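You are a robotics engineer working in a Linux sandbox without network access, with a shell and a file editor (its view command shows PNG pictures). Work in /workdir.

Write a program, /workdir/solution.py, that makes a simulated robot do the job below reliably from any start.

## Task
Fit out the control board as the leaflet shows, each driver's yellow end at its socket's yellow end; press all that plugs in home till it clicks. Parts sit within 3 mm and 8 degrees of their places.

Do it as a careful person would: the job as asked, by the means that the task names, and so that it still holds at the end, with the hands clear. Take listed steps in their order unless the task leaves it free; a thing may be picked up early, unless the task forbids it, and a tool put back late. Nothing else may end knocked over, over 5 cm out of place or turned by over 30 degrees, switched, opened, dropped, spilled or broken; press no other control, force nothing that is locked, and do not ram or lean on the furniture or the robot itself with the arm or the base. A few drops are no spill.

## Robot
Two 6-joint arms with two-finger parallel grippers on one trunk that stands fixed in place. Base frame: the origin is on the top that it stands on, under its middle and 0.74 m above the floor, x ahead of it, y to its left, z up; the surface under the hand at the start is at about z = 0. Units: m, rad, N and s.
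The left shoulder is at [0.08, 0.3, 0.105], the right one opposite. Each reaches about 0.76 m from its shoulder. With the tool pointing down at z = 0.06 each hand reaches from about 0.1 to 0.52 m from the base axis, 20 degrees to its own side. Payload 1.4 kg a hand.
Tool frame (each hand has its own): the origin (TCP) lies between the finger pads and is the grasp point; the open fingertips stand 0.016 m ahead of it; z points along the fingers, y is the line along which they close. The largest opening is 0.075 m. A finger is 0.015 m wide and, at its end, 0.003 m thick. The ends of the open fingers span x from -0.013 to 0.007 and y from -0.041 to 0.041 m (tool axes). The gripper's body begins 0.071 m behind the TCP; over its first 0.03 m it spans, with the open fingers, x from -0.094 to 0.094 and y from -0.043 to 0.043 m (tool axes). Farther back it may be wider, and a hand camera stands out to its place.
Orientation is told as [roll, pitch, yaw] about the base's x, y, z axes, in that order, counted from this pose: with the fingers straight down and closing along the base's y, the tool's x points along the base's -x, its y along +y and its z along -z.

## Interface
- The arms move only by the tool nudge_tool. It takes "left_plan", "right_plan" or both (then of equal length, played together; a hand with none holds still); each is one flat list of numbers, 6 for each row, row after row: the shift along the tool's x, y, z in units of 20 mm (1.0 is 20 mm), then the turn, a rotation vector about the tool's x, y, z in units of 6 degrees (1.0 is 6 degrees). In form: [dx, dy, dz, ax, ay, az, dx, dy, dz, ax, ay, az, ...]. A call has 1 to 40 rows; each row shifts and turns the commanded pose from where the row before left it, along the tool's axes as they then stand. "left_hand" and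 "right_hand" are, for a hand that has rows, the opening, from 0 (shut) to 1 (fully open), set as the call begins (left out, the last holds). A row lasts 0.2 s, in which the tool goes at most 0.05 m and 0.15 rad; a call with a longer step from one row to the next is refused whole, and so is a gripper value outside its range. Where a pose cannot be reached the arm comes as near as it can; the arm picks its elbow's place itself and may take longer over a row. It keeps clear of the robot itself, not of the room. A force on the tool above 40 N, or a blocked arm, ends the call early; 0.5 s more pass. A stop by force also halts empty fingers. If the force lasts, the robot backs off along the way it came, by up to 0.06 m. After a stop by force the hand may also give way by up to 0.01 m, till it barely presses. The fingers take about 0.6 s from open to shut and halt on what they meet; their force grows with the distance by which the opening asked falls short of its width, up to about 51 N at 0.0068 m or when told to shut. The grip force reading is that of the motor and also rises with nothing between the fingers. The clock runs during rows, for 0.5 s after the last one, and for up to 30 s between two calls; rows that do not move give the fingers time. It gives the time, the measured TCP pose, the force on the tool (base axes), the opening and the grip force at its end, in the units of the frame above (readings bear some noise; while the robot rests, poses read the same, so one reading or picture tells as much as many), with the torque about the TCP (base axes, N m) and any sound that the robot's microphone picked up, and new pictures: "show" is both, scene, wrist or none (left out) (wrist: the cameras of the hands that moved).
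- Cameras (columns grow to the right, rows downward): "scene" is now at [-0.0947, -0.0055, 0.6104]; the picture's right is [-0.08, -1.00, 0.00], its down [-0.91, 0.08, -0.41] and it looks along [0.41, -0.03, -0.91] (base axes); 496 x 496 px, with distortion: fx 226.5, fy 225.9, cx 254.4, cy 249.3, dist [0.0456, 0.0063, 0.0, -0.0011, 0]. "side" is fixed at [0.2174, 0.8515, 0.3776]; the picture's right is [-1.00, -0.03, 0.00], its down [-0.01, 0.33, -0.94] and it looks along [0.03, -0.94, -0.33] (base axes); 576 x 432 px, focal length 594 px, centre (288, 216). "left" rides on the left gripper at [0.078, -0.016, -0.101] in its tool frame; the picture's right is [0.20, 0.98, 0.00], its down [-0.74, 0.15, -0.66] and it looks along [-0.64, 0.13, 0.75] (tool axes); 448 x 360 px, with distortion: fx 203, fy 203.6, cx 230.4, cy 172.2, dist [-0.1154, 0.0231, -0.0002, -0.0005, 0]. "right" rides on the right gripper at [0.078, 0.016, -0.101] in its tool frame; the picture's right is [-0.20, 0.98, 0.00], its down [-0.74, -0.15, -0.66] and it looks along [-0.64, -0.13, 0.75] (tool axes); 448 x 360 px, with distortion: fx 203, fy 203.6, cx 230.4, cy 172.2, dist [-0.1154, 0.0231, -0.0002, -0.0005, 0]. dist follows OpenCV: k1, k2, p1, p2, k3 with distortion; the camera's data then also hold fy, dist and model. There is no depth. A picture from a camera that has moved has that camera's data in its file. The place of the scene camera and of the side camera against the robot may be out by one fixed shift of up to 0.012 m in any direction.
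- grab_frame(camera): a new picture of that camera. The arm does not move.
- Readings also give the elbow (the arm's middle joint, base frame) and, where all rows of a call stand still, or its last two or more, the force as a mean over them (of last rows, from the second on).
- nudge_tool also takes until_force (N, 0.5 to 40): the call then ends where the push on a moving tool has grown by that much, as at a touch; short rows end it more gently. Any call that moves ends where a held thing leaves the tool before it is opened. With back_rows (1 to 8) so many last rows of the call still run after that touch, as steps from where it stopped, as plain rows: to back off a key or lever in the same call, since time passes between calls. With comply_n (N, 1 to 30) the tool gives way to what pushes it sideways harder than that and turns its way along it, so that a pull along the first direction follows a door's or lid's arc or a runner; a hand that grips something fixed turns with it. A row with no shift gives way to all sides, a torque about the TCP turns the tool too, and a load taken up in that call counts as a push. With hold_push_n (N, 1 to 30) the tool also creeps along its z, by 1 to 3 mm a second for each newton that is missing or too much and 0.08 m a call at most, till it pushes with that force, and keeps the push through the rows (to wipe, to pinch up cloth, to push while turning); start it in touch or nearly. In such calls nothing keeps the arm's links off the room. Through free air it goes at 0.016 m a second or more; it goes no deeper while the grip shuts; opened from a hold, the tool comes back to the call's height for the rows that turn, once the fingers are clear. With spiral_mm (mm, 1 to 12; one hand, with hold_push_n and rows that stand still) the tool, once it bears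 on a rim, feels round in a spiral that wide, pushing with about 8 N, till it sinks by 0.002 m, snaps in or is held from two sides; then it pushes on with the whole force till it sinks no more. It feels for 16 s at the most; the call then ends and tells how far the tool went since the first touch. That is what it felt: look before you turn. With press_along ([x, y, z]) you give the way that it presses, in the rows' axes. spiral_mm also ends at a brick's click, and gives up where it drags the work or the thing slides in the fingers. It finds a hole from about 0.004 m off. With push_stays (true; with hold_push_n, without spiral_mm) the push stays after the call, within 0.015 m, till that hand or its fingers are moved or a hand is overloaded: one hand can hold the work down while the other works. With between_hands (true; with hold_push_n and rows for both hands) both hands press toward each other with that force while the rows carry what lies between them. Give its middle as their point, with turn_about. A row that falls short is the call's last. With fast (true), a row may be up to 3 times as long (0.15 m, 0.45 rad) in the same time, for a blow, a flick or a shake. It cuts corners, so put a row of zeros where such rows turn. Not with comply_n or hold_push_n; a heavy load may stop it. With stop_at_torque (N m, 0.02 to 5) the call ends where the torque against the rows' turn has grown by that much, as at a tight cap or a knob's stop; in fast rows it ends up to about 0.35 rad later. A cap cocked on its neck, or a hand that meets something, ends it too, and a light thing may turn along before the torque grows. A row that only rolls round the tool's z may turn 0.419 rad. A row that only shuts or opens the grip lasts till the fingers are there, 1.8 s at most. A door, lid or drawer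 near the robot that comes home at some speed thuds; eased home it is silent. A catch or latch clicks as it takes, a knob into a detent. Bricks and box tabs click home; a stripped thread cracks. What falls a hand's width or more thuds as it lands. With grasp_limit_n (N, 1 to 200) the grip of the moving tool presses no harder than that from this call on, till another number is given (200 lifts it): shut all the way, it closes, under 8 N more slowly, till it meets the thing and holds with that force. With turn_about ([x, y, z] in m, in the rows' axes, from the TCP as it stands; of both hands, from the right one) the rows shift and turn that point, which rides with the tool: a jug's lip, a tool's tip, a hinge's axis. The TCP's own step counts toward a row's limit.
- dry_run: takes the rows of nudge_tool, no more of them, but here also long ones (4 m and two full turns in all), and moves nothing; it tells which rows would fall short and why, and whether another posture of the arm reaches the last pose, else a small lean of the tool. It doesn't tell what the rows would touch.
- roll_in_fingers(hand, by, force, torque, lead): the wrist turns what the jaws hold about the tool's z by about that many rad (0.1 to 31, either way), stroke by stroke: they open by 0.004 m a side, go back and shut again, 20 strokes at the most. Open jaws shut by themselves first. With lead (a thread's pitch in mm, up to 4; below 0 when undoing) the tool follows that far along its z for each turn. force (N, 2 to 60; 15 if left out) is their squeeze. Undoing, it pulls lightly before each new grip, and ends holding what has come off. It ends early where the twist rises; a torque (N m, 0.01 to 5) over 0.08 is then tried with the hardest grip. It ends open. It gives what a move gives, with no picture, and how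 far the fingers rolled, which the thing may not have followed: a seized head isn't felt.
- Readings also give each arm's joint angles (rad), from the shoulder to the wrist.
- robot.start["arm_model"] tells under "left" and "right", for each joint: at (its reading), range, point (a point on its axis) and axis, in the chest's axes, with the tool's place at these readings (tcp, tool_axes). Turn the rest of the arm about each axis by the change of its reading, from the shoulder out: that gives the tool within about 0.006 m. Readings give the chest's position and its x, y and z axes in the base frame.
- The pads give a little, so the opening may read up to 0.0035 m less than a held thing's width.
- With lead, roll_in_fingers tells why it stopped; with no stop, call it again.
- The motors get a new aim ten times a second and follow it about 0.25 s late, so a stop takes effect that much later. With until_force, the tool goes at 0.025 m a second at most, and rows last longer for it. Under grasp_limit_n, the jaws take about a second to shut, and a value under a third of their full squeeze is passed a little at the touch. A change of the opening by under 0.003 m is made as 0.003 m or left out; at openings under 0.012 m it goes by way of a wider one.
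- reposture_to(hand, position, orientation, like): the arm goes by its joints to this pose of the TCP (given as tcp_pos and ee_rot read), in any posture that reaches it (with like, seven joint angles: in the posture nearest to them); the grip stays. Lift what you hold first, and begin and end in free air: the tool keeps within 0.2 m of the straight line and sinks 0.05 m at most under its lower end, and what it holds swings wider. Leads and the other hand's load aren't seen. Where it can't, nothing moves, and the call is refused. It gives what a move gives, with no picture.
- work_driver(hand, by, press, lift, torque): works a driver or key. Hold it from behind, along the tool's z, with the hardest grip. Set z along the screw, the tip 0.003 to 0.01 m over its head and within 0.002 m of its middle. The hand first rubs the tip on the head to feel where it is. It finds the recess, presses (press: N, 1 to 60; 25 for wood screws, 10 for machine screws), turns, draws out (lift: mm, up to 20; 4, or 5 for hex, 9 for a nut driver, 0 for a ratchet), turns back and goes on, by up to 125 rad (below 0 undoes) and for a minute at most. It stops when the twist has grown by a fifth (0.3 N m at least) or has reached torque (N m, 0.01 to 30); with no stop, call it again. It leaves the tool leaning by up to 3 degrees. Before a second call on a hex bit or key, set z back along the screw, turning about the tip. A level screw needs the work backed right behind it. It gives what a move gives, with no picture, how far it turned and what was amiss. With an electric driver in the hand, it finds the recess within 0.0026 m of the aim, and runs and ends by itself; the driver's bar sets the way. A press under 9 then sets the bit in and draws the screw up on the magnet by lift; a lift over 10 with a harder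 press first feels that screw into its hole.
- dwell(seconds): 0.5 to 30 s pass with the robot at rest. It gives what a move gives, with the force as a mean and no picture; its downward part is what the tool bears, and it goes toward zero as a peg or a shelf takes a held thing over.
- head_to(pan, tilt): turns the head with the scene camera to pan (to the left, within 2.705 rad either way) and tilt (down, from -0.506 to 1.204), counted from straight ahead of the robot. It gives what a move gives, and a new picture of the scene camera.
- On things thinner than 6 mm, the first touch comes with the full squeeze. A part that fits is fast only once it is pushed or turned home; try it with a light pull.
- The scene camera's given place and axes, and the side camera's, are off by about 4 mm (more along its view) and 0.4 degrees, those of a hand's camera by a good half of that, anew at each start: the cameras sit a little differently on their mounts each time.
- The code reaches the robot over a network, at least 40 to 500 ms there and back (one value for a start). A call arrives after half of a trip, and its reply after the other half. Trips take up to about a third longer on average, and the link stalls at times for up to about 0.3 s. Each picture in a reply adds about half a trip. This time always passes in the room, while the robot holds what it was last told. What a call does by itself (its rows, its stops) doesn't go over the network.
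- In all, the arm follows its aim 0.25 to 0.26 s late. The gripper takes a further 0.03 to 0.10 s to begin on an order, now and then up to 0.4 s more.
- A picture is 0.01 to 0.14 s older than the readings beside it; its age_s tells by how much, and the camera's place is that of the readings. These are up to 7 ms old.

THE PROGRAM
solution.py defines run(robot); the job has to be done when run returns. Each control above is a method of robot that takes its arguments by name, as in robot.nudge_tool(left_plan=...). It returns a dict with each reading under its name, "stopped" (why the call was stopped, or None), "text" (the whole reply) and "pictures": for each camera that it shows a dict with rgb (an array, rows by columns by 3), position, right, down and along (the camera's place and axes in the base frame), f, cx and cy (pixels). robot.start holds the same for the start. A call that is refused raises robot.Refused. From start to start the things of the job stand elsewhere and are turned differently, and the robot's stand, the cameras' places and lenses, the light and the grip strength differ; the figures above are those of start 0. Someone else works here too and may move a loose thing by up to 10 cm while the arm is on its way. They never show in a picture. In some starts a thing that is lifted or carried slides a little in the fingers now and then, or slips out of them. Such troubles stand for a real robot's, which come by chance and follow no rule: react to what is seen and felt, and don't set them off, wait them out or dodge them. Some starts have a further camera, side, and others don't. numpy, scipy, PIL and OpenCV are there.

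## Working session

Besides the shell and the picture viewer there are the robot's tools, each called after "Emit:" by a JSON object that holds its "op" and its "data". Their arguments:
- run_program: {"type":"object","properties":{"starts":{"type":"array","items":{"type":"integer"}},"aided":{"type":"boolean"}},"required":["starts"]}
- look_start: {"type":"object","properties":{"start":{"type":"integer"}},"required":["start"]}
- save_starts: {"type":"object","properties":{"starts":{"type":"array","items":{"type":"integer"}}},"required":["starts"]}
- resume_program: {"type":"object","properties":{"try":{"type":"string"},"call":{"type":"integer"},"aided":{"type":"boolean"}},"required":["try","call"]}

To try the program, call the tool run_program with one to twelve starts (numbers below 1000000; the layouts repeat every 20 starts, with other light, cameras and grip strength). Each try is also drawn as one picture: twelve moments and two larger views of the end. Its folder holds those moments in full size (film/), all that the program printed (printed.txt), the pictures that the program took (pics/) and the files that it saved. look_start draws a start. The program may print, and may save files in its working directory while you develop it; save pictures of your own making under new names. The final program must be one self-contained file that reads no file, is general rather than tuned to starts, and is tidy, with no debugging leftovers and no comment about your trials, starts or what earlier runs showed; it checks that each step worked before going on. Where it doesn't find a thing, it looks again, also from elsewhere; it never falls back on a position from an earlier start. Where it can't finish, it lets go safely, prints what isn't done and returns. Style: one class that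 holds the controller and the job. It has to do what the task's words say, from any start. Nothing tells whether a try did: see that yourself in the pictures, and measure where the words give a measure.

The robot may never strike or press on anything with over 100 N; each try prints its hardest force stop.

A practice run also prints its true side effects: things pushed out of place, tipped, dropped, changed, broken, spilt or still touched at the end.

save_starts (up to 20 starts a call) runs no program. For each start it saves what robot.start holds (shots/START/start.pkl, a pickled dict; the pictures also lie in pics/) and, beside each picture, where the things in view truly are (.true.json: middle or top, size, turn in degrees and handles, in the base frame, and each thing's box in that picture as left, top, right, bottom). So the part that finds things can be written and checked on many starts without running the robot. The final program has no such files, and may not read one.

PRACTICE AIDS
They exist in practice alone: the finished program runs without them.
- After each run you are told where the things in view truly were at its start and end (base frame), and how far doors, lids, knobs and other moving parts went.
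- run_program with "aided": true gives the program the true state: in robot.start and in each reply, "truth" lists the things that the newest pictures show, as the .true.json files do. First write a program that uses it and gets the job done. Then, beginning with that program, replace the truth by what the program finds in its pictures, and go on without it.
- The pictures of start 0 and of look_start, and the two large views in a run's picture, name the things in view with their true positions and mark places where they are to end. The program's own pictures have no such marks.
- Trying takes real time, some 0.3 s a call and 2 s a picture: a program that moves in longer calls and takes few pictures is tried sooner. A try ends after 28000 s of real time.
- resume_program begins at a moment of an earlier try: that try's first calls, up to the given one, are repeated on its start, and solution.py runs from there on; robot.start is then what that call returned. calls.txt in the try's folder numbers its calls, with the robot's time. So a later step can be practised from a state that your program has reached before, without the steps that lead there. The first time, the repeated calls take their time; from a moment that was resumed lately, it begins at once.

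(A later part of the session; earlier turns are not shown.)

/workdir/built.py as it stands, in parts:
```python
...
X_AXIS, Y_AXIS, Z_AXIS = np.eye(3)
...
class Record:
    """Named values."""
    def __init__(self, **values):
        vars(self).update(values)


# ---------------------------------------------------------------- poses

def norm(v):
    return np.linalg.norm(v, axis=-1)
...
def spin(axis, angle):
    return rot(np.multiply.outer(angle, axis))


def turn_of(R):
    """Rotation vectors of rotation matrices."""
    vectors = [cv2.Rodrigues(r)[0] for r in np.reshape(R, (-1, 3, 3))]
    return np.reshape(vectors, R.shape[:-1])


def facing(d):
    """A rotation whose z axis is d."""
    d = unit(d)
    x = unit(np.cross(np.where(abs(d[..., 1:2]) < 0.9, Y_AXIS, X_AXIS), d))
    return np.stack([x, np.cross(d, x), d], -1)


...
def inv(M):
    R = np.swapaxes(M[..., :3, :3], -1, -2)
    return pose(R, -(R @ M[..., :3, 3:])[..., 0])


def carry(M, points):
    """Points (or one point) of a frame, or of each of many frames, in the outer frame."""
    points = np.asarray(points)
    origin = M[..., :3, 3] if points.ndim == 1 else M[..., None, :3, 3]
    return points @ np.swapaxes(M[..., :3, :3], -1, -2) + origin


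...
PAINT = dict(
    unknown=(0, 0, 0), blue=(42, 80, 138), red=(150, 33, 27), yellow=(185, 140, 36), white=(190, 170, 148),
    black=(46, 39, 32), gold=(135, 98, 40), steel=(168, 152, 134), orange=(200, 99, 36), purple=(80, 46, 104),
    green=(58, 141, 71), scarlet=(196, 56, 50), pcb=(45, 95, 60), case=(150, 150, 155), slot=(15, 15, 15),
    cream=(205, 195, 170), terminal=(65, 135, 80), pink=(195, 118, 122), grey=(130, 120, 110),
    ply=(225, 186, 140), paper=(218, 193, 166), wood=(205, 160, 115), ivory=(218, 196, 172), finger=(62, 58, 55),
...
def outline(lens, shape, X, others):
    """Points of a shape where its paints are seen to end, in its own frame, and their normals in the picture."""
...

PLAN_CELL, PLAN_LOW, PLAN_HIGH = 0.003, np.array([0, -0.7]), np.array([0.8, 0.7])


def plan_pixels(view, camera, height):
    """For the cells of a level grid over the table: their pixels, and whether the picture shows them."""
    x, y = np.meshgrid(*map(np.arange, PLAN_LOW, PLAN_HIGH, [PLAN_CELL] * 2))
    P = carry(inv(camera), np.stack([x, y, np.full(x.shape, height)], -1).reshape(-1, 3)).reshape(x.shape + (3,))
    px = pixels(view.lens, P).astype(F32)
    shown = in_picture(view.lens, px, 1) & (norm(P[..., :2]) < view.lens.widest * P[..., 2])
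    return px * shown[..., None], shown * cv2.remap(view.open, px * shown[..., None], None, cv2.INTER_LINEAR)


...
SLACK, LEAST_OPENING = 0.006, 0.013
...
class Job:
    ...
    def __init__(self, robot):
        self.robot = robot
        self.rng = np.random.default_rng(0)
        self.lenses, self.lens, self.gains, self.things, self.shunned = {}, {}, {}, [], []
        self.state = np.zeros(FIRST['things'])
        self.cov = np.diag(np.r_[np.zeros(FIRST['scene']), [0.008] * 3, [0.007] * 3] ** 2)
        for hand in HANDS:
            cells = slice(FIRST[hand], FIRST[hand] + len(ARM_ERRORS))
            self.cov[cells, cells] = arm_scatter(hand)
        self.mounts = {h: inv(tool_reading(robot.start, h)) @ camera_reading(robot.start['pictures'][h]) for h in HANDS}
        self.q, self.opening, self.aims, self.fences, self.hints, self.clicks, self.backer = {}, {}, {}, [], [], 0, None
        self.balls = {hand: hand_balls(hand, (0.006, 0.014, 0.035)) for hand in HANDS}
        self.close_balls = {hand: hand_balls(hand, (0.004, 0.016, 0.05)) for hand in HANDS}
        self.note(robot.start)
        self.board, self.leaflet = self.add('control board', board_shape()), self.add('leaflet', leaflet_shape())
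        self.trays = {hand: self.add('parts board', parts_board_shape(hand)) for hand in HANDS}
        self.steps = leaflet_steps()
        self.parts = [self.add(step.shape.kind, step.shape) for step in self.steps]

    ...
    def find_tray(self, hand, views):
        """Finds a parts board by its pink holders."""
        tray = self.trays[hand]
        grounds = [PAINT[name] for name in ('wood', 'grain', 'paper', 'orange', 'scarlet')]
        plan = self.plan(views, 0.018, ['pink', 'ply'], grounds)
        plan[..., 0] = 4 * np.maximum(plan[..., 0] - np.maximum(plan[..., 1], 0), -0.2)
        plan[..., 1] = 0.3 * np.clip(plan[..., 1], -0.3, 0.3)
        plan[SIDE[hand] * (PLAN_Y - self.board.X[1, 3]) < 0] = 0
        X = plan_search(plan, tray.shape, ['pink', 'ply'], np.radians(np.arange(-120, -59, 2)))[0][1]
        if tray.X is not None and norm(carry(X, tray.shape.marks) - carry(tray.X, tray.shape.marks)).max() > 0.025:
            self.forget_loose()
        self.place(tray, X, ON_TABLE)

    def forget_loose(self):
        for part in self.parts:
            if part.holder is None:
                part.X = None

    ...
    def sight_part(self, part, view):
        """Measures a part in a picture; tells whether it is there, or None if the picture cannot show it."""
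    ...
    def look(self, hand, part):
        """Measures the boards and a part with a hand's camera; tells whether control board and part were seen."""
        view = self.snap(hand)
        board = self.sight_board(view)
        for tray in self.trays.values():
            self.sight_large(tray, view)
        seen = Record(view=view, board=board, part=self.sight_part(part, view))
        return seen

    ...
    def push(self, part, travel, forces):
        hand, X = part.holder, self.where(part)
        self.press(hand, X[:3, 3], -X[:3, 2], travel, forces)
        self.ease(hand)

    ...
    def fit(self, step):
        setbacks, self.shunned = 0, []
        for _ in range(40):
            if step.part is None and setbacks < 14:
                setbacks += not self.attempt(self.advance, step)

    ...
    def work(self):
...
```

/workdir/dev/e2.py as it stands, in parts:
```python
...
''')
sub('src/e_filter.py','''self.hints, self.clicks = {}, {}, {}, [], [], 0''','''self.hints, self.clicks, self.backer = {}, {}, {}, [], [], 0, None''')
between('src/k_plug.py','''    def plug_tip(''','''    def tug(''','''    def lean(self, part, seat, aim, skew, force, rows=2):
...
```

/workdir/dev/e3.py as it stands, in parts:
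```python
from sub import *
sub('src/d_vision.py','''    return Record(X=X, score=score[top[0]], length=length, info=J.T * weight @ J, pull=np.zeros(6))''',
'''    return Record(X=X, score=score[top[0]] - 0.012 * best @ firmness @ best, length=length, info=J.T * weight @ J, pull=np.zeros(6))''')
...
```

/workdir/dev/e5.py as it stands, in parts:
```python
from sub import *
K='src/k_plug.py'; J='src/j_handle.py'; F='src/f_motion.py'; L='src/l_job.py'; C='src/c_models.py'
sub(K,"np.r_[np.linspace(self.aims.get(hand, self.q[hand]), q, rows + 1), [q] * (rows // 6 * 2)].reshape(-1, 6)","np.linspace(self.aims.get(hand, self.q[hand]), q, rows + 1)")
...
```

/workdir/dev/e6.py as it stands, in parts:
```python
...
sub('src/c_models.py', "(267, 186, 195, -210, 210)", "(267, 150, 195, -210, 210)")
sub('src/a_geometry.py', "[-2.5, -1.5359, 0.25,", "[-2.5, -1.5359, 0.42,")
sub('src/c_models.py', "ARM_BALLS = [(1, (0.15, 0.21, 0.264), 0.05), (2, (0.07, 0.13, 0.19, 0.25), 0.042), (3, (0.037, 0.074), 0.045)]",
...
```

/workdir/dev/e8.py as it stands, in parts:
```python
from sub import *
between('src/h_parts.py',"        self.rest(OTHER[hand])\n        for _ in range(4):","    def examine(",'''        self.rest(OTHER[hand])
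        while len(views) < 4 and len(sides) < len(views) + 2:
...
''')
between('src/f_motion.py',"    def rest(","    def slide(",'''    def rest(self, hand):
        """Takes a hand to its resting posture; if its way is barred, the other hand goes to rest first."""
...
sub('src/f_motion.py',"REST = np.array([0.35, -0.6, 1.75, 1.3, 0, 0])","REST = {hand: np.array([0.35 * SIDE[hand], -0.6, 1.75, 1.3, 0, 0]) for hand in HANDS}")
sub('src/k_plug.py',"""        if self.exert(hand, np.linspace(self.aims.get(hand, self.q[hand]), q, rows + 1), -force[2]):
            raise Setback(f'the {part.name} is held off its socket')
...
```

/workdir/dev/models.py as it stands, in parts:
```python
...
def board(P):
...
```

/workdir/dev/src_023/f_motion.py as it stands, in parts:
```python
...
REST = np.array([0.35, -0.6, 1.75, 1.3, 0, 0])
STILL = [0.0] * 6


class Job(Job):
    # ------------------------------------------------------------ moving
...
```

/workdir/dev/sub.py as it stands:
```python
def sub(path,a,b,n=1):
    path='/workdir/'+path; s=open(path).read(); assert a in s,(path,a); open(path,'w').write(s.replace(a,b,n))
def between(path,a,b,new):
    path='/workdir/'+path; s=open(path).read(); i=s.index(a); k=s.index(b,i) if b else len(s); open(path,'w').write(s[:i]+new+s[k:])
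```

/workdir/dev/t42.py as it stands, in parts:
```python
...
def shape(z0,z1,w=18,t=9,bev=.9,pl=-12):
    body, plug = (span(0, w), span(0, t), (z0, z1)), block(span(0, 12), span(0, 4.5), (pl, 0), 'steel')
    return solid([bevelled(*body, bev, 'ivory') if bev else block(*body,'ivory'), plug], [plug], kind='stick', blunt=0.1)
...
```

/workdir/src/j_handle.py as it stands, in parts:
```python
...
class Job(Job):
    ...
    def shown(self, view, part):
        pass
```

```bash
cd /workdir; sed -n 2130,2512p built.py
```

```text
    def shift(self, part):
        """Moves a part that cannot be gripped properly where it lies to a free spot."""
        rough = self.rough_grasps(part)
        options = [(hand, self.picks(hand, part, rough)) for hand in HANDS]
        for hand, grasps in sorted(options, key=lambda option: cheapest(option[1])):
            if len(grasps.cost):
                self.pick(hand, part, some(grasps, grasps.cost.argmin()))
                return self.set_down(part)
        self.forget(part)
        raise Setback(f'no hand can take the {part.name}')

    def let_go(self, part, holder):
        """Opens the fingers round a part that the table or the control board bears, and draws them back."""
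        hand = part.holder
        self.release(part, holder)
        self.withdraw(hand, part.grasp.width, 0.035)

    def release(self, part, holder):
        self.place(part, (inv(self.board.X) if holder else np.eye(4)) @ self.where(part), scatter(0.001, 0.04), holder)

    # ------------------------------------------------------------ pressing

    def press(self, hand, point, way, travel, forces):
        """Moves the tool along a way and presses there ever harder, till it clicks or gives way. The push stays."""
        clicks, touch = self.clicks, self.joints(hand, shifted(self.tool(hand), way * travel))[0]
        path, bend = self.leg(hand, self.q[hand], touch, 0.004), strain(hand, touch, point, way)
        for force in forces:
            aim = touch + force * bend
            if joint_room(aim) < 0.01 or norm((tool_at(hand, aim) - tool_at(hand, touch))[:3, 3]) > MOST_STRAIN:
                break
            stopped = self.exert(hand, np.r_[path, self.leg(hand, path[-1], aim, 0.008, 0.04)[1:], [aim] * 2], force)
            gone, path = gap(self.tool(hand), self.links(hand, touch)[-1], point), aim[None]
            if stopped or self.clicks > clicks or norm(gone[:3]) > 0.012:
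                break
        return Record(hand=hand, touch=touch, bend=bend)

    def fingertips(self, hand, points, along, push, depth, walls, extra=0, other=None):
        """The best pose, in the board's frame, for shut fingers to push on one of these points down to a depth."""
        R, way = self.rolled(along), unit(push)
        tips = TIP + np.clip((way @ R)[:, :1] * 0.03, -0.004, 0.004) * X_AXIS
        M = pose(R, points - (R @ tips[..., None])[..., 0])
        q, reach = self.joints(hand, np.array([shifted(M, depth * way), shifted(M, -0.03 * way)]))
        aim = strain(hand, q[0], points, push)
        cost = 2 * norm(aim) + pinch_cost(reach.min(0), 0.25) + extra
        order = [k for k in np.argsort(cost) if reach[:, k].min() > 0.05 and joint_room(q[0, k] + aim[k]) > 0.03]
        other = joined([walls_of(*shape) for shape in self.arm_shapes(OTHER[hand], other)])
        for first in range(0, len(order), 60):
            some = np.array(order[first:first + 60])
            room = np.minimum(self.room(hand, q[:, some], walls, 0, False),
                              self.room(hand, q[:, some], other, 0, False) - 0.022).min(0)
            if room.max() > 0.002:
                k = some[np.argmin(np.where(room > 0.002, cost[some] + pinch_cost(room, 0.008), np.inf))]
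                return Record(cost=cost[k], hand=hand, M=inv(self.board.X) @ M[k], point=carry(inv(M[k]), points[k]))
        return Record(cost=np.inf)

    def press_with_tips(self, tips, part, way, forces):
        """Brings shut fingers to where they are to press, looking on the way, and presses."""
        self.fingers(tips.hand, 0)
        self.approach(tips.hand, shifted(self.board.X @ tips.M, -0.008 * way), -0.017 * way)
        for off in (0.008, 0.004):
            self.look(tips.hand, part)
            self.settle(tips.hand, shifted(self.board.X @ tips.M, -off * way), 0.001)
        return self.press(tips.hand, carry(self.tool(tips.hand), tips.point), way, 0.005, forces)

    def backing(self, hand, seat, q, count=4000):
        """How a hand can back the control board against a level push into a seat, with the other arm at a posture."""
        aside = self.rng.uniform(-0.06, 0.025, count)
        spots = np.c_[seat[0, 3] + aside, np.full(count, -seat[1, 3]), self.rng.uniform(0.014, 0.026, count)]
        other = Record(q={OTHER[hand]: q}, opening={OTHER[hand]: 0.02})
        return self.fingertips(hand, carry(self.board.X, spots), 0.35 * self.rng.normal(size=(count, 3)) - Z_AXIS,
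                               12 * (self.board.X @ seat)[:3, 2], -0.009, self.walls(None), 20 * abs(aside), other)

    def back_board(self, hand, part, seat, q):
        tips = self.backing(hand, seat, q)
        if not np.isfinite(tips.cost):
            raise Setback(f'the {hand} hand cannot back the control board')
        self.backer = self.press_with_tips(tips, part, (self.board.X @ seat)[:3, 2], [BACKING])

    # ------------------------------------------------------------ plugging a part in

    def tool_for(self, part, seat, lift, aside=(0, 0)):
        """The tool's pose that puts its part over the seat."""
        return self.board.X @ seat @ pose(p=[*aside, lift]) @ inv(part.X)

    def on_seat(self, part, seat):
        """A part's pose in the frame of its seat."""
        return inv(self.board.X @ seat) @ self.where(part)

    def rise(self, part, seat):
        """How far a part's highest side still stands off its seat."""
        return carry(self.on_seat(part, seat), part.shape.verts * [1, 1, 0])[:, 2].max()

    def sunk(self, part, seat, depth=IN_MOUTH, aside=0.005):
        """Whether a part's plug is at least so deep in the socket."""
        off = gap(self.on_seat(part, seat), np.eye(4), np.zeros(3))
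        in_line = norm(off[:3] * [1, 1, 0.2]) < aside and norm(off[3:]) < 60 * aside
        return in_line and self.rise(part, seat) < part.shape.plug - depth

    def touched(self, part, seat, height, axes):
        """Takes in that a part is felt to stand at a height over its seat, as far as these of the seat's axes go."""
        X, ways = seat @ pose(p=height * Z_AXIS), np.pad(seat[:3, axes], ((0, 3), (0, 0))) / 0.0006
        self.loosen(part, IN_FINGERS / 2)
        felt = Record(X=X, info=ways @ ways.T, pull=np.zeros(6))
        self.fuse(part, self.board, felt, carry(X, -part.shape.plug * Z_AXIS))

    def likeliest(self, part, seat, misses):
        """Where to aim beside the seat, when the part did not go in with the tool at these poses in its frame."""
        cov = seat[:3, :2].T @ self.belief(part, self.board, pivot=seat[:3, 3]).cov[:3, :3] @ seat[:3, :2]
        cov += (0.0004 + 0.00015 * len(misses)) ** 2 * np.eye(2)
        chance = np.exp(-(SEARCH_GRID @ np.linalg.inv(cov) * SEARCH_GRID).sum(-1) / 2)
        for M in misses:
            chance *= 1 - 0.9 * np.exp(-(norm(SEARCH_GRID - (M @ part.X)[:2, 3]) / MM / PLAY[part.shape.kind]) ** 4)
        return SEARCH_GRID.reshape(-1, 2)[blur(chance, 2).argmax()]

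    def push(self, part, travel, forces):
        hand, X = part.holder, self.where(part)
        self.press(hand, X[:3, 3], -X[:3, 2], travel, forces)
        self.ease(hand)

    def elbow_room(self, part, seat, lift, aside=(0, 0)):
        """The room that a hand has when it holds its part over a seat."""
        q, reach = self.joints(part.holder, self.tool_for(part, seat, lift, aside))
        return self.room(part.holder, q, self.walls(None, [part]), load=False) - (reach < 0)

    def hover(self, part, seat, lift, aside=(0, 0), within=0.001):
        """Holds a part over its seat, provided that the hand, as it now holds the part, has room to plug it in."""
        if self.elbow_room(part, seat, 0, aside) < -0.0025:
            raise Setback(f'the {part.name} sits askew in the fingers')
        self.settle(part.holder, self.tool_for(part, seat, part.shape.plug + lift, aside), within, 6)

    def enter(self, part, seat, aside):
        """Sets a held part lightly on its socket, and again if it lands wide of the aim."""
        for _ in range(4):
            self.hover(part, seat, 0.0015, aside, 0.0005)
            self.push(part, np.clip(self.on_seat(part, seat)[2, 3] - part.shape.plug + 0.0025, 0.002, 0.008), [5])
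            wide = norm(self.on_seat(part, seat)[:2, 3] - aside)
            if wide < 0.8 * MM * PLAY[part.shape.kind] or self.sunk(part, seat):
                break
        if wide > 0.005:
            raise Setback(f'the {part.name} is held off its socket')

    def tip_of(self, part, seat):
        """Where a plug's end is, in the frame of its socket's mouth."""
        return carry(self.on_seat(part, seat), -part.shape.plug * Z_AXIS)

    def lean(self, part, seat, aim, turn, force, rows=3):
        """Leads a plug's end toward an aim while it presses with a force, in the seat's frame; tells where it gets."""
        hand, mouth = part.holder, self.board.X @ seat
        X = mouth @ pose(rot(turn), aim)
        q = self.joints(hand, X @ pose(p=part.shape.plug * Z_AXIS) @ inv(part.X))[0]
        q = bent(hand, q, strain(hand, q, X[:3, 3], mouth[:3, :3] @ force))
        self.exert(hand, np.linspace(self.aims.get(hand, self.q[hand]), q, rows + 1), -force[2])
        return self.tip_of(part, seat)

    def stroke(self, part, seat, reach, side):
        """Strokes one edge of a level plug up and down its wall; tells the aim at which the socket has caught it."""
        hand, mouth, aim, skew = part.holder, self.board.X @ seat, -0.0025 * side * X_AXIS, side * SKEWED
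        self.settle(hand, self.tool_for(part, seat @ pose(rot(skew), aim), part.shape.plug + 0.003), 0.001, 6)
        up = np.sign(mouth[2, 1])
        lag = 0.002 + 3 * strain(hand, self.q[hand], mouth[:3, 3], Z_AXIS) ** 2 @ JOINT_STIFFNESS
        first = tip = self.lean(part, seat, aim, skew, FEELING, 5)
        for way in (up, -up, up):
            aim[1], dipped, stalled = tip[1], False, False
            while not stalled and way * tip[1] < reach + 0.0025 * way * up + 0.002 * dipped:
                aim[1] += way * lag / 4
                tip = self.lean(part, seat, aim, skew, FEELING)
                dipped, stalled = tip[2] < first[2] - 0.0007, way * (aim - tip)[1] > lag
                # On the way down it may also be the table that stops the hand.
                if stalled and (way == up or dipped) or tip[2] < first[2] - 0.003:
                    return tip * [1, 1, 0] + way * lag / 2 * Y_AXIS
        return None

    def feel_in(self, part, seat, reach):
        """Lets the socket catch one edge of a level plug and draws the rest in sideways; tells whether it could."""
        lift = part.shape.plug - IN_MOUTH
        side = max((1, -1), key=lambda side: self.elbow_room(part, seat @ pose(rot(side * SKEWED)), lift))
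        aim = self.stroke(part, seat, reach, side)
        if aim is None:
            return False
        for k, force in enumerate((1, 1.5, 2, 2.5)):
            tip = self.lean(part, seat, aim - 0.002 * (k % 2) * Y_AXIS, side * SKEWED, FEELING + side * force * X_AXIS)
            aim[0] = tip[0]
            if side * tip[0] > reach:
                break
        tip = self.lean(part, seat, tip * [1, 1, 0], 0 * SKEWED, 1.5 * FEELING + side * X_AXIS, 5)
        return norm(tip[:2]) < reach + 0.005 and tip[2] > -0.018

    def rock_in(self, part, seat):
        """Presses and rocks a level plug that has been felt into its socket, till it clicks or slips off."""
        clicks = self.clicks
        self.touched(part, seat, self.on_seat(part, seat)[2, 3], [0, 1])
        tip = first = self.tip_of(part, seat)
        for pitch, yaw, force in ROCKING:
            tip = self.lean(part, seat, tip * Z_AXIS, np.array([pitch, yaw, 0]), -force * Z_AXIS, 6)
            if self.clicks > clicks or norm((tip - first) * [1, 1, 0.4]) > 0.007:
                break

    def tug(self, part):
        """Pulls lightly at a held part; tells how far it rose."""
        X = self.where(part)
        self.press(part.holder, X[:3, 3], X[:3, 2], 0.008, [4])
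        return (self.where(part) - X)[:3, 3] @ X[:3, 2]

    def drive_in(self, part, seat, eyes, forces):
        """Pushes a part that has been set on its socket; tells whether the socket has taken it."""
        clicks = self.clicks
        self.push(part, 0, forces)
        if self.clicks > clicks:
            return True
        for eye in eyes:
            self.look(eye, part)
        if part.shape.kind == 'bridge' and self.sunk(part, seat):
            return True
        risen = self.tug(part)
        if risen > 0.005:
            self.touched(part, seat, part.shape.plug + risen, [2])
        self.ease(part.holder)
        return risen < 0.005

    def plug_down(self, part, seat, sure):
        """Tries a part on an upright socket at one likely spot after another; tells whether it went in."""
        hand, eyes, misses = part.holder, [part.holder], []
        for attempt in range(6):
            if attempt == bool(sure) and self.watch(part):
                self.look(OTHER[hand], part)
                eyes.append(OTHER[hand])
            self.enter(part, seat, self.likeliest(part, seat, misses))
            misses.append(inv(self.board.X @ seat) @ self.tool(hand))
            forces = BRIDGE_FORCES if part.shape.kind == 'bridge' else PLUG_FORCES[attempt % 2]
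            if self.drive_in(part, seat, eyes, forces):
                return True
        return False

    def plug_level(self, part, seat):
        """Feels a part into a socket in the board's side, which the other hand backs; tells whether it went in."""
        hand, clicks = part.holder, self.clicks
        self.back_board(OTHER[hand], part, seat, self.q[hand])
        for reach in (0.004, 0.006, 0.008):
            if self.feel_in(part, seat, reach) and self.clicks == clicks:
                self.rock_in(part, seat)
            self.ease(hand)
            self.loosen(self.board, ON_TABLE / 25)
            if self.clicks > clicks:
                return True
            self.loosen(part, IN_FINGERS)
            out = (0.005 - self.tip_of(part, seat)[2]) * self.where(part)[:3, 2]
            self.settle(hand, shifted(self.tool(hand), out), 0.002)
            self.look(hand, part)
            self.hover(part, seat, 0.004)
        return False

    def plug_in(self, part, seat):
        """Brings a held part to its socket, finds the way in, presses and lets go; tells whether it clicked."""
        hand, level = part.holder, part.shape.kind == 'stick'
        clicks, self.trying = self.clicks, (hand, inv(part.X))
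        self.rest(OTHER[hand])
        self.approach(hand, self.tool_for(part, seat, part.shape.plug + 0.004), 0.035 * Z_AXIS)
        self.look(hand, part)
        if level and self.watch(part):
            self.look(OTHER[hand], part)
        self.hover(part, seat, 0.004)
        sure = self.look(hand, part).board and part.shape.kind != 'bridge'
        if not (self.plug_level(part, seat) if level else self.plug_down(part, seat, sure)):
            raise Setback(f'the {part.name} does not go in')
        self.let_go(part, 'board')
        return self.clicks > clicks

    def press_home(self, part, seat):
        """Presses on the top of a part that stands in its socket; tells the hand that did, and whether it clicked."""
        for hand in HANDS:
            self.rest(hand)
        way, clicks, top = -(self.board.X @ seat)[:3, 2], self.clicks, carry(self.where(part), part.shape.top)
        walls, depth = self.walls(None, [part]), max(self.rise(part, seat), 0) + 0.001
        points, along = np.tile(top, (1500, 1)), way + 0.25 * self.rng.normal(size=(1500, 3))
        forces = BRIDGE_FORCES if part.shape.kind == 'bridge' else HOME_FORCES
        options = [self.fingertips(hand, points, along, forces[-2] * way, depth, walls) for hand in HANDS]
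        tips = min(options, key=lambda tips: tips.cost)
        if not np.isfinite(tips.cost):
            raise Setback(f'no hand can press on the {part.name}')
        hand = tips.hand
        self.press_with_tips(tips, part, way, forces)
        self.ease(hand)
        self.settle(hand, shifted(self.tool(hand), -0.025 * way), tries=1)
        return hand, self.clicks > clicks

    # ------------------------------------------------------------ the job

    def socket_of(self, part, step):
        """The seat of a step in which a part stands, if it does."""
        depth, aside = dict(stick=(-0.004, 0.009), bridge=(IN_MOUTH, 0.005)).get(step.shape.kind, (-0.0015, 0.003))
        seats = step.seat @ np.array(step.shape.twins)
        return next((seat for seat in seats if self.sunk(part, seat, depth, aside)), None)

    def confirm(self, step, part, seat, hand, clicked):
        """A part that has been put in is done if it has clicked, or is seen to sit low after being pressed twice."""
        self.ease(OTHER[hand])
        seen = clicked or self.look(hand, part).part
        low = self.sunk(part, seat) and self.rise(part, seat) < HOME
        if seen is False:
            self.forget(part)
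        elif clicked or low and (step.presses > 1 or step.shape.kind == 'bridge'):
            self.place(part, seat, scatter(0.0003, 0.01), 'board')
            step.part = part
        self.back_off(OTHER[hand])

    def trouble_with(self, part, step):
        """The cost of getting hold of a part for a step; none if it is held or stands in the step's socket."""
        if part.holder is not None or self.socket_of(part, step) is not None:
            return 0
        return min(cheapest(self.picks(hand, part)) for hand in HANDS)

    def advance(self, step):
        """Takes the next action that a step needs."""
        held = [part for part in self.parts if part.holder in HANDS]
        if held and held[0].shape is not step.shape:
            return self.set_down(held[0])
        fitted = [other.part for other in self.steps]
        parts = held or [part for part in self.parts
                         if part.shape is step.shape and part.X is not None and part not in fitted]
        if not parts:
            return self.find_parts(step.shape)
        part = min(parts, key=lambda part: self.trouble_with(part, step))
        seat = None if held else self.socket_of(part, step)
        if seat is not None and part.holder is None:
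            self.release(part, 'board')
        if seat is not None and step.presses < 2 and step.shape.kind != 'stick':
            step.presses += 1
            return self.confirm(step, part, seat, *self.press_home(part, seat))
        plan = self.best_plan(part, step)
        if plan.cost > TOO_AWKWARD * (1 + step.shifts) or len(self.shunned) > 3:
            step.shifts += 1
            return self.set_down(part) if held else self.shift(part)
        if not held:
            step.presses = 0
            self.pick(plan.hands[0], part, plan.grasps[0])
        elif len(plan.hands) > 1:
            self.pass_on(part, plan.grasps[1])
        else:
            seat = plan.grasps[0].seat
            self.confirm(step, part, seat, plan.hands[0], self.plug_in(part, seat))

    def attempt(self, action, *arguments):
        """Runs an action and tells whether it worked; after a setback the hands draw back and the board is checked."""
        self.trying = None
        try:
            action(*arguments)
            return True
        except TROUBLES as trouble:
            print(trouble)
        self.shunned += [self.trying] if self.trying else []
        self.fence_in(0)
        for hand in sorted(HANDS, key=lambda hand: self.held(hand) is None):
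            with suppress(*TROUBLES):
                self.back_off(hand)
        with suppress(*TROUBLES):
            self.sight_board(self.snap('scene'))
        return False

    def fit(self, step):
        setbacks, self.shunned = 0, []
        for _ in range(40):
            if step.part is None and setbacks < 14:
                setbacks += not self.attempt(self.advance, step)

    def clear_away(self, hand):
        """Lays down what a hand still holds and takes the hand out of the way."""
        if self.held(hand):
            self.set_down(self.held(hand))
        self.rest(hand)

    def work(self):
        if self.first_look():
            for step in self.steps[:-1] + self.steps:
                self.fit(step)
            for hand in HANDS:
                any(self.attempt(self.clear_away, hand) for _ in range(3))
        undone = [step.name for step in self.steps if step.part is None]
        print('Not done: ' + ', '.join(undone) if undone else 'All parts are fitted.')


def run(robot):
    cv2.setNumThreads(1)
    Job(robot).work()
```

```bash
cd /workdir/src; for f in e_filter f_motion g_survey h_parts i_grasps j_handle k_plug l_job; do echo "=== $f"; awk '/^class Job/{exit} {print}' $f.py | head -24; done; head -22 a_geometry.py; cat ../dev/sub.py; cat ../dev/wrapper_full.py
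```

```text
=== e_filter
from d_vision import *


# ---------------------------------------------------------------- the controller and the job

# Errors of an arm in the filter's state: joint offsets, their drift with posture, sag per N m, camera mount, base.
OFFSET, DRIFT, SAG, MOUNT, BASE = (np.arange(k, min(k + 6, 27)) for k in range(0, 27, 6))
DRIFT_SIZE = 0.0025
ARM_ERRORS = np.r_[np.radians([0.8, 0.7, 0.9, 4, 2.2, 3.2]), [DRIFT_SIZE] * 6, np.array([1, 1, 1.5, 3, 5, 5]) * 1e-3,
                   [0.0028] * 3, [0.003] * 3, [0.0025] * 3]
USUAL_SAG = np.array([0, 0.5, 1.5, 3.5, 2, 0]) * 1e-3
FIRST = {'left': 0, 'right': 27, 'scene': 54, 'things': 60}
ON_TABLE = scatter([0.01, 0.01, 1e-4], [5e-4, 5e-4, 0.05])


def arm_scatter(hand):
    """Covariance of an arm's errors: whatever its joints' offsets are, its readings are nearly right at home."""
    home = joints_for(hand, pose(DOWN, [0.4, 0.3 * SIDE[hand], 0.12]))[0]
    mix = np.diag(ARM_ERRORS)
    mix[BASE, :6] = (tool_at(hand, home) - tool_at(hand, home + mix[:6, :6] / 100))[:, :3, 3].T * 100
    return mix @ mix.T


class Setback(Exception):
=== f_motion
from e_filter import *

JOINT_WEIGHTS = np.array([1, 1, 1, 0.7, 0.7, 0.45])
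REST = {hand: np.array([0.35 * SIDE[hand], -0.6, 1.75, 1.3, 0, 0]) for hand in HANDS}
STILL, BACKING, LEVEL_STRAIN = [0.0] * 6, 4, 0.1


def bent(hand, q, bend):
    """Aims that lie beyond a posture by a bend, or by as much of it as the arm takes without halting."""
    far = norm((tool_at(hand, q + bend) - tool_at(hand, q))[:3, 3])
    return np.clip(q + bend / max(1, far / LEVEL_STRAIN), JOINT_LOW + 0.02, JOINT_HIGH - 0.02)


=== g_survey
from f_motion import *

GROUNDS = [PAINT[name] for name in ('wood', 'grain', 'ply', 'paper')]
PLAN_X, PLAN_Y = np.meshgrid(*map(np.arange, PLAN_LOW, PLAN_HIGH, [PLAN_CELL] * 2))


=== h_parts
from g_survey import *

SIGNS = dict(blue=1, red=1, scarlet=1, green=1, orange=1, purple=1, yellow=1, black=0.5, ivory=0.25)
QUARTER_TURNS = turn_of(np.concatenate([spin(Z_AXIS, k * np.pi / 2) @ facing(np.r_[np.eye(3), -np.eye(3)])
                                        for k in range(4)]))
BEDS = [PAINT[name] for name in ('wood', 'grain', 'ply', 'pink')]
BOARD_BEDS = BEDS + [PAINT[name] for name in ('pcb', 'terminal', 'black', 'case', 'yellow', 'cream', 'steel')]


def lying(shape, X):
    """How like a pose is to one in which the shape usually lies, from 0 to 1."""
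    return max(0, (shape.ups @ X[2, :3]).max()) ** 20


def alike(a, b):
    return a.shape is b.shape and any(norm(turn_of((inv(a.X) @ b.X @ twin)[:3, :3])) < 0.5 for twin in a.shape.twins)


def distinct(ideas):
    """The best idea of each sort, the best first."""
    ideas = sorted(ideas, key=lambda idea: -idea.value)
    return [idea for k, idea in enumerate(ideas) if not any(alike(idea, better) for better in ideas[:k])]


=== i_grasps
from h_parts import *

SLACK, LEAST_OPENING = 0.006, 0.013
GRASP_DEPTHS = [3.5, 4.5, 6, 8, 10.5, 14, 19]


def grasps_of(shape):
    """Ways to hold a part: the tool's pose in its frame, the width, the middle and the area of the contact."""
    low, high = shape.corners.min(1), shape.corners.max(1)
    cell, rows = max(MM, shape.radius / 50), []
    for axis in (1, 2) if shape.kind == 'bridge' else (0, 1):
        y = np.eye(3)[axis]
        steps = [np.arange(a + cell / 2, b, cell) if k != axis else [0]
                 for k, (a, b) in enumerate(zip(low.min(0), high.max(0)))]
        points = np.stack(np.meshgrid(*steps), -1).reshape(-1, 3)
        inside = (((points[:, None] > low) & (points[:, None] < high)) | (y > 0)).all(-1)
        faces = np.array([np.where(inside, reach, -1).max(1) for reach in (high[:, axis], -low[:, axis])])
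        body = inside[:, low[:, 2] >= 0].any(1)
        for z in spin(y, np.arange(24) * np.pi / 12) @ np.roll(y, 1):
            for R in (np.c_[np.cross(way, z), way, z] for way in (y, -y)):
                P = points @ R
                (x0, _, z0), x1 = P[body].min(0), P[body, 0].max()
                if shape.kind == 'bridge':
                    z0 = P[body & (abs(points[:, 0]) < 0.02), 2].min()
=== j_handle
from i_grasps import *

IN_FINGERS = scatter([0.0012, 0.0004, 0.0012], [0.025, 0.07, 0.025])
SLIPS = {None: scatter([0.004, 0.004, 0.0003], [0.03, 0.03, 0.15]),
         'board': scatter([0.0015, 0.0015, 0.004], [0.1, 0.1, 0.06]),
         **dict.fromkeys(HANDS, scatter([0.003, 0.0003, 0.003], [0.02, 0.2, 0.02]))}
SOFTS = [(1.2, 4), (0.5, 3), (0, 4)]
PLAIN = ('stick', 'relay')


def support(fit, miss, cov):
    """The log likelihood of a fit, if the belief that it misses has this covariance."""
    pull, firm = fit.pull + fit.info @ miss, np.eye(6) + cov @ fit.info
    return (pull @ np.linalg.solve(firm, cov @ pull) - np.linalg.slogdet(firm)[1]) / 2


=== k_plug
from j_handle import *

SEARCH_GRID = np.stack(np.meshgrid(*[np.arange(-16, 17) * 0.00025] * 2), -1)
PLAY = dict(driver=1.1, fuse=1.1, relay=1, radio=0.7, stick=0.7, bridge=0.8)
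IN_MOUTH, HOME, MOST_STRAIN, SKEWED = 0.003, 0.002, 0.15, 0.12 * Y_AXIS
FEELING = np.array([0, 0, -4.0])
PLUG_FORCES, HOME_FORCES, BRIDGE_FORCES = ([10, 14, 18, 22], [14, 18, 22, 26]), [12, 18, 22, 26], [8, 13]
# Pitch, yaw and force with which a level plug is rocked home.
ROCKING = [(0, 0, 8), (0, 0, 12), (0, 0, 15), (0.1, 0, 17), (-0.1, 0, 17), (0, 0.07, 18), (0, -0.07, 18),
           (0.16, 0, 19), (-0.16, 0, 19), (0, 0, 19)]


=== l_job
from k_plug import *

TOO_AWKWARD = 12
TROUBLES = (Setback, ValueError, LookupError, cv2.error)


"""Fits out the control board with two arms.

Everything is found by matching drawn models against the pictures. One Kalman filter holds the places of all
things and the errors of both arms. A part that lies the wrong way for its socket is passed from hand to hand
till one hand can plug it in. Models are written in mm; all else is in m, rad and N.
"""
from contextlib import suppress

import cv2
import numpy as np

F32 = np.float32
MM = 1e-3
X_AXIS, Y_AXIS, Z_AXIS = np.eye(3)
SKEW = -np.cross(np.eye(3)[:, None], np.eye(3)).reshape(3, 9)
DOWN = np.diag([-1.0, 1.0, -1.0])


class Record:
    """Named values."""

    def __init__(self, **values):
def sub(path,a,b,n=1):
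    path='/workdir/'+path; s=open(path).read(); assert a in s,(path,a); open(path,'w').write(s.replace(a,b,n))
def between(path,a,b,new):
    path='/workdir/'+path; s=open(path).read(); i=s.index(a); k=s.index(b,i) if b else len(s); open(path,'w').write(s[:i]+new+s[k:])
import sys,os,shutil
if not os.path.exists('src'): shutil.copytree('/workdir/src','src',ignore=shutil.ignore_patterns('__pycache__'))
sys.path[:0]=['/workdir/dev']
from rec import *
sys.path.insert(0,os.path.abspath('src'))
from l_job import *
import resource
class Enough(BaseException): pass
def run(robot):
    cv2.setNumThreads(1); robot=Recorder(robot); j=Job(); j.setup(robot); logger(j); shower(j); events(j); fit=j.fit; log=j.log; n=[0]
    def fit_saved(step):
        if step.part is None:
            save(j,f'job_{robot.n}.pkl'); j.log('STEP',step.name); fit(step)
    def counted(*w):
        log(*w); n[0]+=w[0]=='SETBACK'
        if w[0]=='SETBACK' and not isinstance(w[1],Setback): import traceback; log('BUG',traceback.format_exc())
        if n[0]>26 or j.reply["time_s"]>3000 or os.path.exists('/workdir/STOP'): raise Enough
    j.fit=fit_saved; j.log=counted
    try: j.work()
    except Enough: print('cut short')
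    save(j,'job_end.pkl')
    print('cpu %d s, %d MB'%(time.process_time(),resource.getrusage(0).ru_maxrss/1024))
```

```bash
cd /workdir/dev; cp -r ../src ../src_before_tidy; cat > e9.py <<'EOF'
from sub import *
H='# ---------------------------------------------------------------- '
sub('src/e_filter.py', H+'the controller and the job', H+'the errors of the arms')
between('src/e_filter.py','class Setback(Exception):','class Job','')
sub('src/a_geometry.py','''        vars(self).update(values)
''','''        vars(self).update(values)


class Setback(Exception):
    """A step did not work; the caller may try it again."""
''')
sub('src/f_motion.py','JOINT_WEIGHTS =',H+'for moving\n\nJOINT_WEIGHTS =')
sub('src/f_motion.py','STILL, BACKING, LEVEL_STRAIN = [0.0] * 6, 4, 0.1\n',
'''STILL = [0.0] * 6
BACKING = 4  # The least force with which a hand backs the control board.
LEVEL_STRAIN, MOST_STRAIN = 0.1, 0.15  # How far an aim may lie beyond the tool in a level push, and in any push.
''')
sub('src/g_survey.py','''GROUNDS = [PAINT[name] for name in ('wood', 'grain', 'ply', 'paper')]
PLAN_X, PLAN_Y = np.meshgrid(*map(np.arange, PLAN_LOW, PLAN_HIGH, [PLAN_CELL] * 2))

''','')
sub('src/d_vision.py','np.array([0.8, 0.7])\n','np.array([0.8, 0.7])\nPLAN_X, PLAN_Y = np.meshgrid(*map(np.arange, PLAN_LOW, PLAN_HIGH, [PLAN_CELL] * 2))\n')
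sub('src/d_vision.py','''    x, y = np.meshgrid(*map(np.arange, PLAN_LOW, PLAN_HIGH, [PLAN_CELL] * 2))
    P = carry(inv(camera), np.stack([x, y, np.full(x.shape, height)], -1).reshape(-1, 3)).reshape(x.shape + (3,))
''','''    cells = np.stack([PLAN_X, PLAN_Y, np.full(PLAN_X.shape, height)], -1)
    P = carry(inv(camera), cells.reshape(-1, 3)).reshape(cells.shape)
''')
between('src/h_parts.py','SIGNS =','def lying',H+'''for finding the parts

# Colours that betray a part, with their weights, and colours of what parts lie on.
SIGNS = dict(blue=1, red=1, scarlet=1, green=1, orange=1, purple=1, yellow=1, black=0.5, ivory=0.25)
GROUNDS = [PAINT[name] for name in ('wood', 'grain', 'ply', 'paper')]
BEDS = [PAINT[name] for name in ('wood', 'grain', 'ply', 'pink')]
BOARD_BEDS = BEDS + [PAINT[name] for name in ('pcb', 'terminal', 'black', 'case', 'yellow', 'cream', 'steel')]
QUARTER_TURNS = turn_of(np.concatenate([spin(Z_AXIS, k * np.pi / 2) @ facing(np.r_[np.eye(3), -np.eye(3)])
                                        for k in range(4)]))


''')
# the plan's default colours are needed where the survey is defined
s=open('/workdir/src/h_parts.py').read(); i=s.index(H+'for finding'); k=s.index('def lying'); blk=s[i:k]
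open('/workdir/src/h_parts.py','w').write(s[:i]+'\n'+s[k:])
sub('src/g_survey.py','class Job',blk+'class Job')
sub('src/i_grasps.py','SLACK, LEAST_OPENING =',H+'for holding a part\n\nSLACK, LEAST_OPENING =')
sub('src/j_handle.py','IN_FINGERS =',H+'for keeping track of a part\n\n# How surely a part sits in the fingers, and how it may slip on the table, on the control board or in a hand.\nIN_FINGERS =')
sub('src/j_handle.py','SOFTS = [(1.2, 4), (0.5, 3), (0, 4)]','SOFTS = [(1.2, 4), (0.5, 3), (0, 4)]  # Blur and number of steps in the stages of a fit.')
sub('src/j_handle.py',"PLAIN = ('stick', 'relay')","PLAIN = ('stick', 'relay')  # Parts that show little but their outline.")
between('src/k_plug.py','SEARCH_GRID =','PLUG_FORCES',H+'''for plugging in

SEARCH_GRID = np.stack(np.meshgrid(*[np.arange(-16, 17) * 0.00025] * 2), -1)
PLAY = dict(driver=1.1, fuse=1.1, relay=1, radio=0.7, stick=0.7, bridge=0.8)  # The miss in mm that a socket forgives.
IN_MOUTH, HOME = 0.003, 0.002  # The depth at which a plug has entered, and the height under which it is home.
SKEWED, FEELING = 0.12 * Y_AXIS, np.array([0, 0, -4.0])  # Turn and force with which a level plug feels for its socket.
''')
sub('src/l_job.py','TOO_AWKWARD = 12',H+'the controller and the job\n\nTOO_AWKWARD = 12  # The cost of a plan above which the part is first laid down elsewhere.')
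sub('src/l_job.py','''    def work(self):
''','''    def work(self):
        """Does the leaflet's steps in order; any that is left open is tried again before the bridge covers it."""
''')
sub('src/j_handle.py','''        seen = Record(view=view, board=board, part=self.sight_part(part, view))
''','''        seen = Record(view=view, board=board, part=self.sight_part(part, view))
''')
EOF
python3 e9.py && python3 build.py; grep -n "seen = Record(view" -A4 ../src/j_handle.py; sed -n 925,1000p ../built.py
```

```text
2528 lines; 0 over 120
76:        seen = Record(view=view, board=board, part=self.sight_part(part, view))
77-        self.shown(view, part)
78-        return seen
79-
80-    def watch(self, part):
        origin = PLAN_LOW + np.array([i, j]) * PLAN_CELL - (R @ shape.middle)[:2]
        found.append((float(match[j, i]), pose(R, [*origin, -(shape.verts @ R[2]).min()])))
    return sorted(found, key=lambda f: -f[0])


# ---------------------------------------------------------------- the errors of the arms

# Errors of an arm in the filter's state: joint offsets, their drift with posture, sag per N m, camera mount, base.
OFFSET, DRIFT, SAG, MOUNT, BASE = (np.arange(k, min(k + 6, 27)) for k in range(0, 27, 6))
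DRIFT_SIZE = 0.0025
ARM_ERRORS = np.r_[np.radians([0.8, 0.7, 0.9, 4, 2.2, 3.2]), [DRIFT_SIZE] * 6, np.array([1, 1, 1.5, 3, 5, 5]) * 1e-3,
                   [0.0028] * 3, [0.003] * 3, [0.0025] * 3]
USUAL_SAG = np.array([0, 0.5, 1.5, 3.5, 2, 0]) * 1e-3
FIRST = {'left': 0, 'right': 27, 'scene': 54, 'things': 60}
ON_TABLE = scatter([0.01, 0.01, 1e-4], [5e-4, 5e-4, 0.05])


def arm_scatter(hand):
    """Covariance of an arm's errors: whatever its joints' offsets are, its readings are nearly right at home."""
    home = joints_for(hand, pose(DOWN, [0.4, 0.3 * SIDE[hand], 0.12]))[0]
    mix = np.diag(ARM_ERRORS)
    mix[BASE, :6] = (tool_at(hand, home) - tool_at(hand, home + mix[:6, :6] / 100))[:, :3, 3].T * 100
    return mix @ mix.T


# ---------------------------------------------------------------- for moving

JOINT_WEIGHTS = np.array([1, 1, 1, 0.7, 0.7, 0.45])
REST = {hand: np.array([0.35 * SIDE[hand], -0.6, 1.75, 1.3, 0, 0]) for hand in HANDS}
STILL = [0.0] * 6
BACKING = 4  # The least force with which a hand backs the control board.
LEVEL_STRAIN, MOST_STRAIN = 0.1, 0.15  # How far an aim may lie beyond the tool in a level push, and in any push.


def bent(hand, q, bend):
    """Aims that lie beyond a posture by a bend, or by as much of it as the arm takes without halting."""
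    far = norm((tool_at(hand, q + bend) - tool_at(hand, q))[:3, 3])
    return np.clip(q + bend / max(1, far / LEVEL_STRAIN), JOINT_LOW + 0.02, JOINT_HIGH - 0.02)


# ---------------------------------------------------------------- for finding the parts

# Colours that betray a part, with their weights, and colours of what parts lie on.
SIGNS = dict(blue=1, red=1, scarlet=1, green=1, orange=1, purple=1, yellow=1, black=0.5, ivory=0.25)
GROUNDS = [PAINT[name] for name in ('wood', 'grain', 'ply', 'paper')]
BEDS = [PAINT[name] for name in ('wood', 'grain', 'ply', 'pink')]
BOARD_BEDS = BEDS + [PAINT[name] for name in ('pcb', 'terminal', 'black', 'case', 'yellow', 'cream', 'steel')]
QUARTER_TURNS = turn_of(np.concatenate([spin(Z_AXIS, k * np.pi / 2) @ facing(np.r_[np.eye(3), -np.eye(3)])
                                        for k in range(4)]))


def lying(shape, X):
    """How like a pose is to one in which the shape usually lies, from 0 to 1."""
    return max(0, (shape.ups @ X[2, :3]).max()) ** 20


def alike(a, b):
    return a.shape is b.shape and any(norm(turn_of((inv(a.X) @ b.X @ twin)[:3, :3])) < 0.5 for twin in a.shape.twins)


def distinct(ideas):
    """The best idea of each sort, the best first."""
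    ideas = sorted(ideas, key=lambda idea: -idea.value)
    return [idea for k, idea in enumerate(ideas) if not any(alike(idea, better) for better in ideas[:k])]


# ---------------------------------------------------------------- for holding a part

SLACK, LEAST_OPENING = 0.006, 0.013
GRASP_DEPTHS = [3.5, 4.5, 6, 8, 10.5, 14, 19]


def grasps_of(shape):
    """Ways to hold a part: the tool's pose in its frame, the width, the middle and the area of the contact."""
    low, high = shape.corners.min(1), shape.corners.max(1)
    cell, rows = max(MM, shape.radius / 50), []
```

```bash
cd /workdir/dev; python3 - <<'EOF'
from sub import *
sub('src/j_handle.py','''        seen = Record(view=view, board=board, part=self.sight_part(part, view))
        self.shown(view, part)
        return seen
''','''        there = self.sight_part(part, view)
        self.shown(view, part)
        return Record(view=view, board=board, part=there)
''')
EOF
python3 build.py; grep -n "self.log(.*seen\.\|seen\." ../src/j_handle.py | head; (time BUILT=/workdir/built.py timeout 500 python3 dry.py 3) 2>&1 | tail -22; grep -n "#" ../built.py | grep -v "# ----" | cut -c1-150
```

```text
2528 lines; 0 over 120
71:        """Measures the boards and a part with a hand's camera; tells whether control board and part were seen."""
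3 undone [] sim 836 cpu 102 |X |Y |Z1 |Z2 |extr |10 |15 |30 |rela |radi |memo |fan

real	1m46.307s
user	1m44.689s
sys	0m0.261s
320:# Cross-sections of a finger from its tip back: z, x from, x to, inner face, outer face.
658:    # Neighbouring pixels err alike, so no fit is believed to better than a part of a pixel.
810:    if 'steel' in paints:  # It mirrors the other paints.
932:# Errors of an arm in the filter's state: joint offsets, their drift with posture, sag per N m, camera mount, base.
955:BACKING = 4  # The least force with which a hand backs the control board.
956:LEVEL_STRAIN, MOST_STRAIN = 0.1, 0.15  # How far an aim may lie beyond the tool in a level push, and in any push.
967:# Colours that betray a part, with their weights, and colours of what parts lie on.
1057:# How surely a part sits in the fingers, and how it may slip on the table, on the control board or in a hand.
1062:SOFTS = [(1.2, 4), (0.5, 3), (0, 4)]  # Blur and number of steps in the stages of a fit.
1063:PLAIN = ('stick', 'relay')  # Parts that show little but their outline.
1075:PLAY = dict(driver=1.1, fuse=1.1, relay=1, radio=0.7, stick=0.7, bridge=0.8)  # The miss in mm that a socket forgives.
1076:IN_MOUTH, HOME = 0.003, 0.002  # The depth at which a plug has entered, and the height under which it is home.
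1077:SKEWED, FEELING = 0.12 * Y_AXIS, np.array([0, 0, -4.0])  # Turn and force with which a level plug feels for its socket.
1079:# Pitch, yaw and force with which a level plug is rocked home.
1086:TOO_AWKWARD = 12  # The cost of a plan above which the part is first laid down elsewhere.
1445:            if 0.0035 < norm(miss[:3]) < 0.7 * norm(owed[:3]) > 0.007:  # Something holds it off.
1770:            if near.sum() * (seen[2] / view.lens.f / MM) ** 2 < 25:  # Nothing is there, or glare washes it out.
1881:                fits.cost += 0.5 * (fits.G[:, 2, 0] > 0)  # The hand would shade it from its camera.
1971:        # A part's outline tells little of its distance and of how it leans toward the camera.
2056:        off *= [1, 0, 0.5, 0, 1, 0]  # The fingers centre the part, and may have been stopped by what it lies on.
2311:                # On the way down it may also be the table that stops the hand.
```

```bash
cd /workdir/dev; python3 - <<'EOF'
from sub import *
sub('src/h_parts.py','''            self.forget_loose()
            raise Setback(f'the {shape.colour}''','''            self.forget_loose()
            self.vain_searches += 1
            raise Setback(f'the {shape.colour}''')
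sub('src/l_job.py','''        setbacks, self.shunned = 0, []
        for _ in range(40):
            if step.part is None and setbacks < 14:''','''        """Works at a step till it is done or has failed too often."""
        setbacks, self.vain_searches, self.shunned = 0, 0, []
        for _ in range(40):
            if step.part is None and setbacks < 14 and self.vain_searches < 3:''')
sub('src/e_filter.py','''        self.balls =''','''        self.trying, self.vain_searches = None, 0
        self.balls =''')
EOF
python3 build.py; cd ..; cp built.py solution.py; python3 -c "import ast;ast.parse(open('solution.py').read())"; cd dev; BUILT=/workdir/solution.py timeout 500 python3 dry.py 6 | tail -3; df -h /workdir | tail -1; ls /workdir/STOP 2>/dev/null; pgrep -fa python | head
```

```text
2531 lines; 0 over 120
6 undone [] sim 779 cpu 98 |X |Y |Z1 |Z2 |extr |10 |15 |30 |rela |radi |memo |fan
/dev/vda        252G   19G   63G  23% /
```

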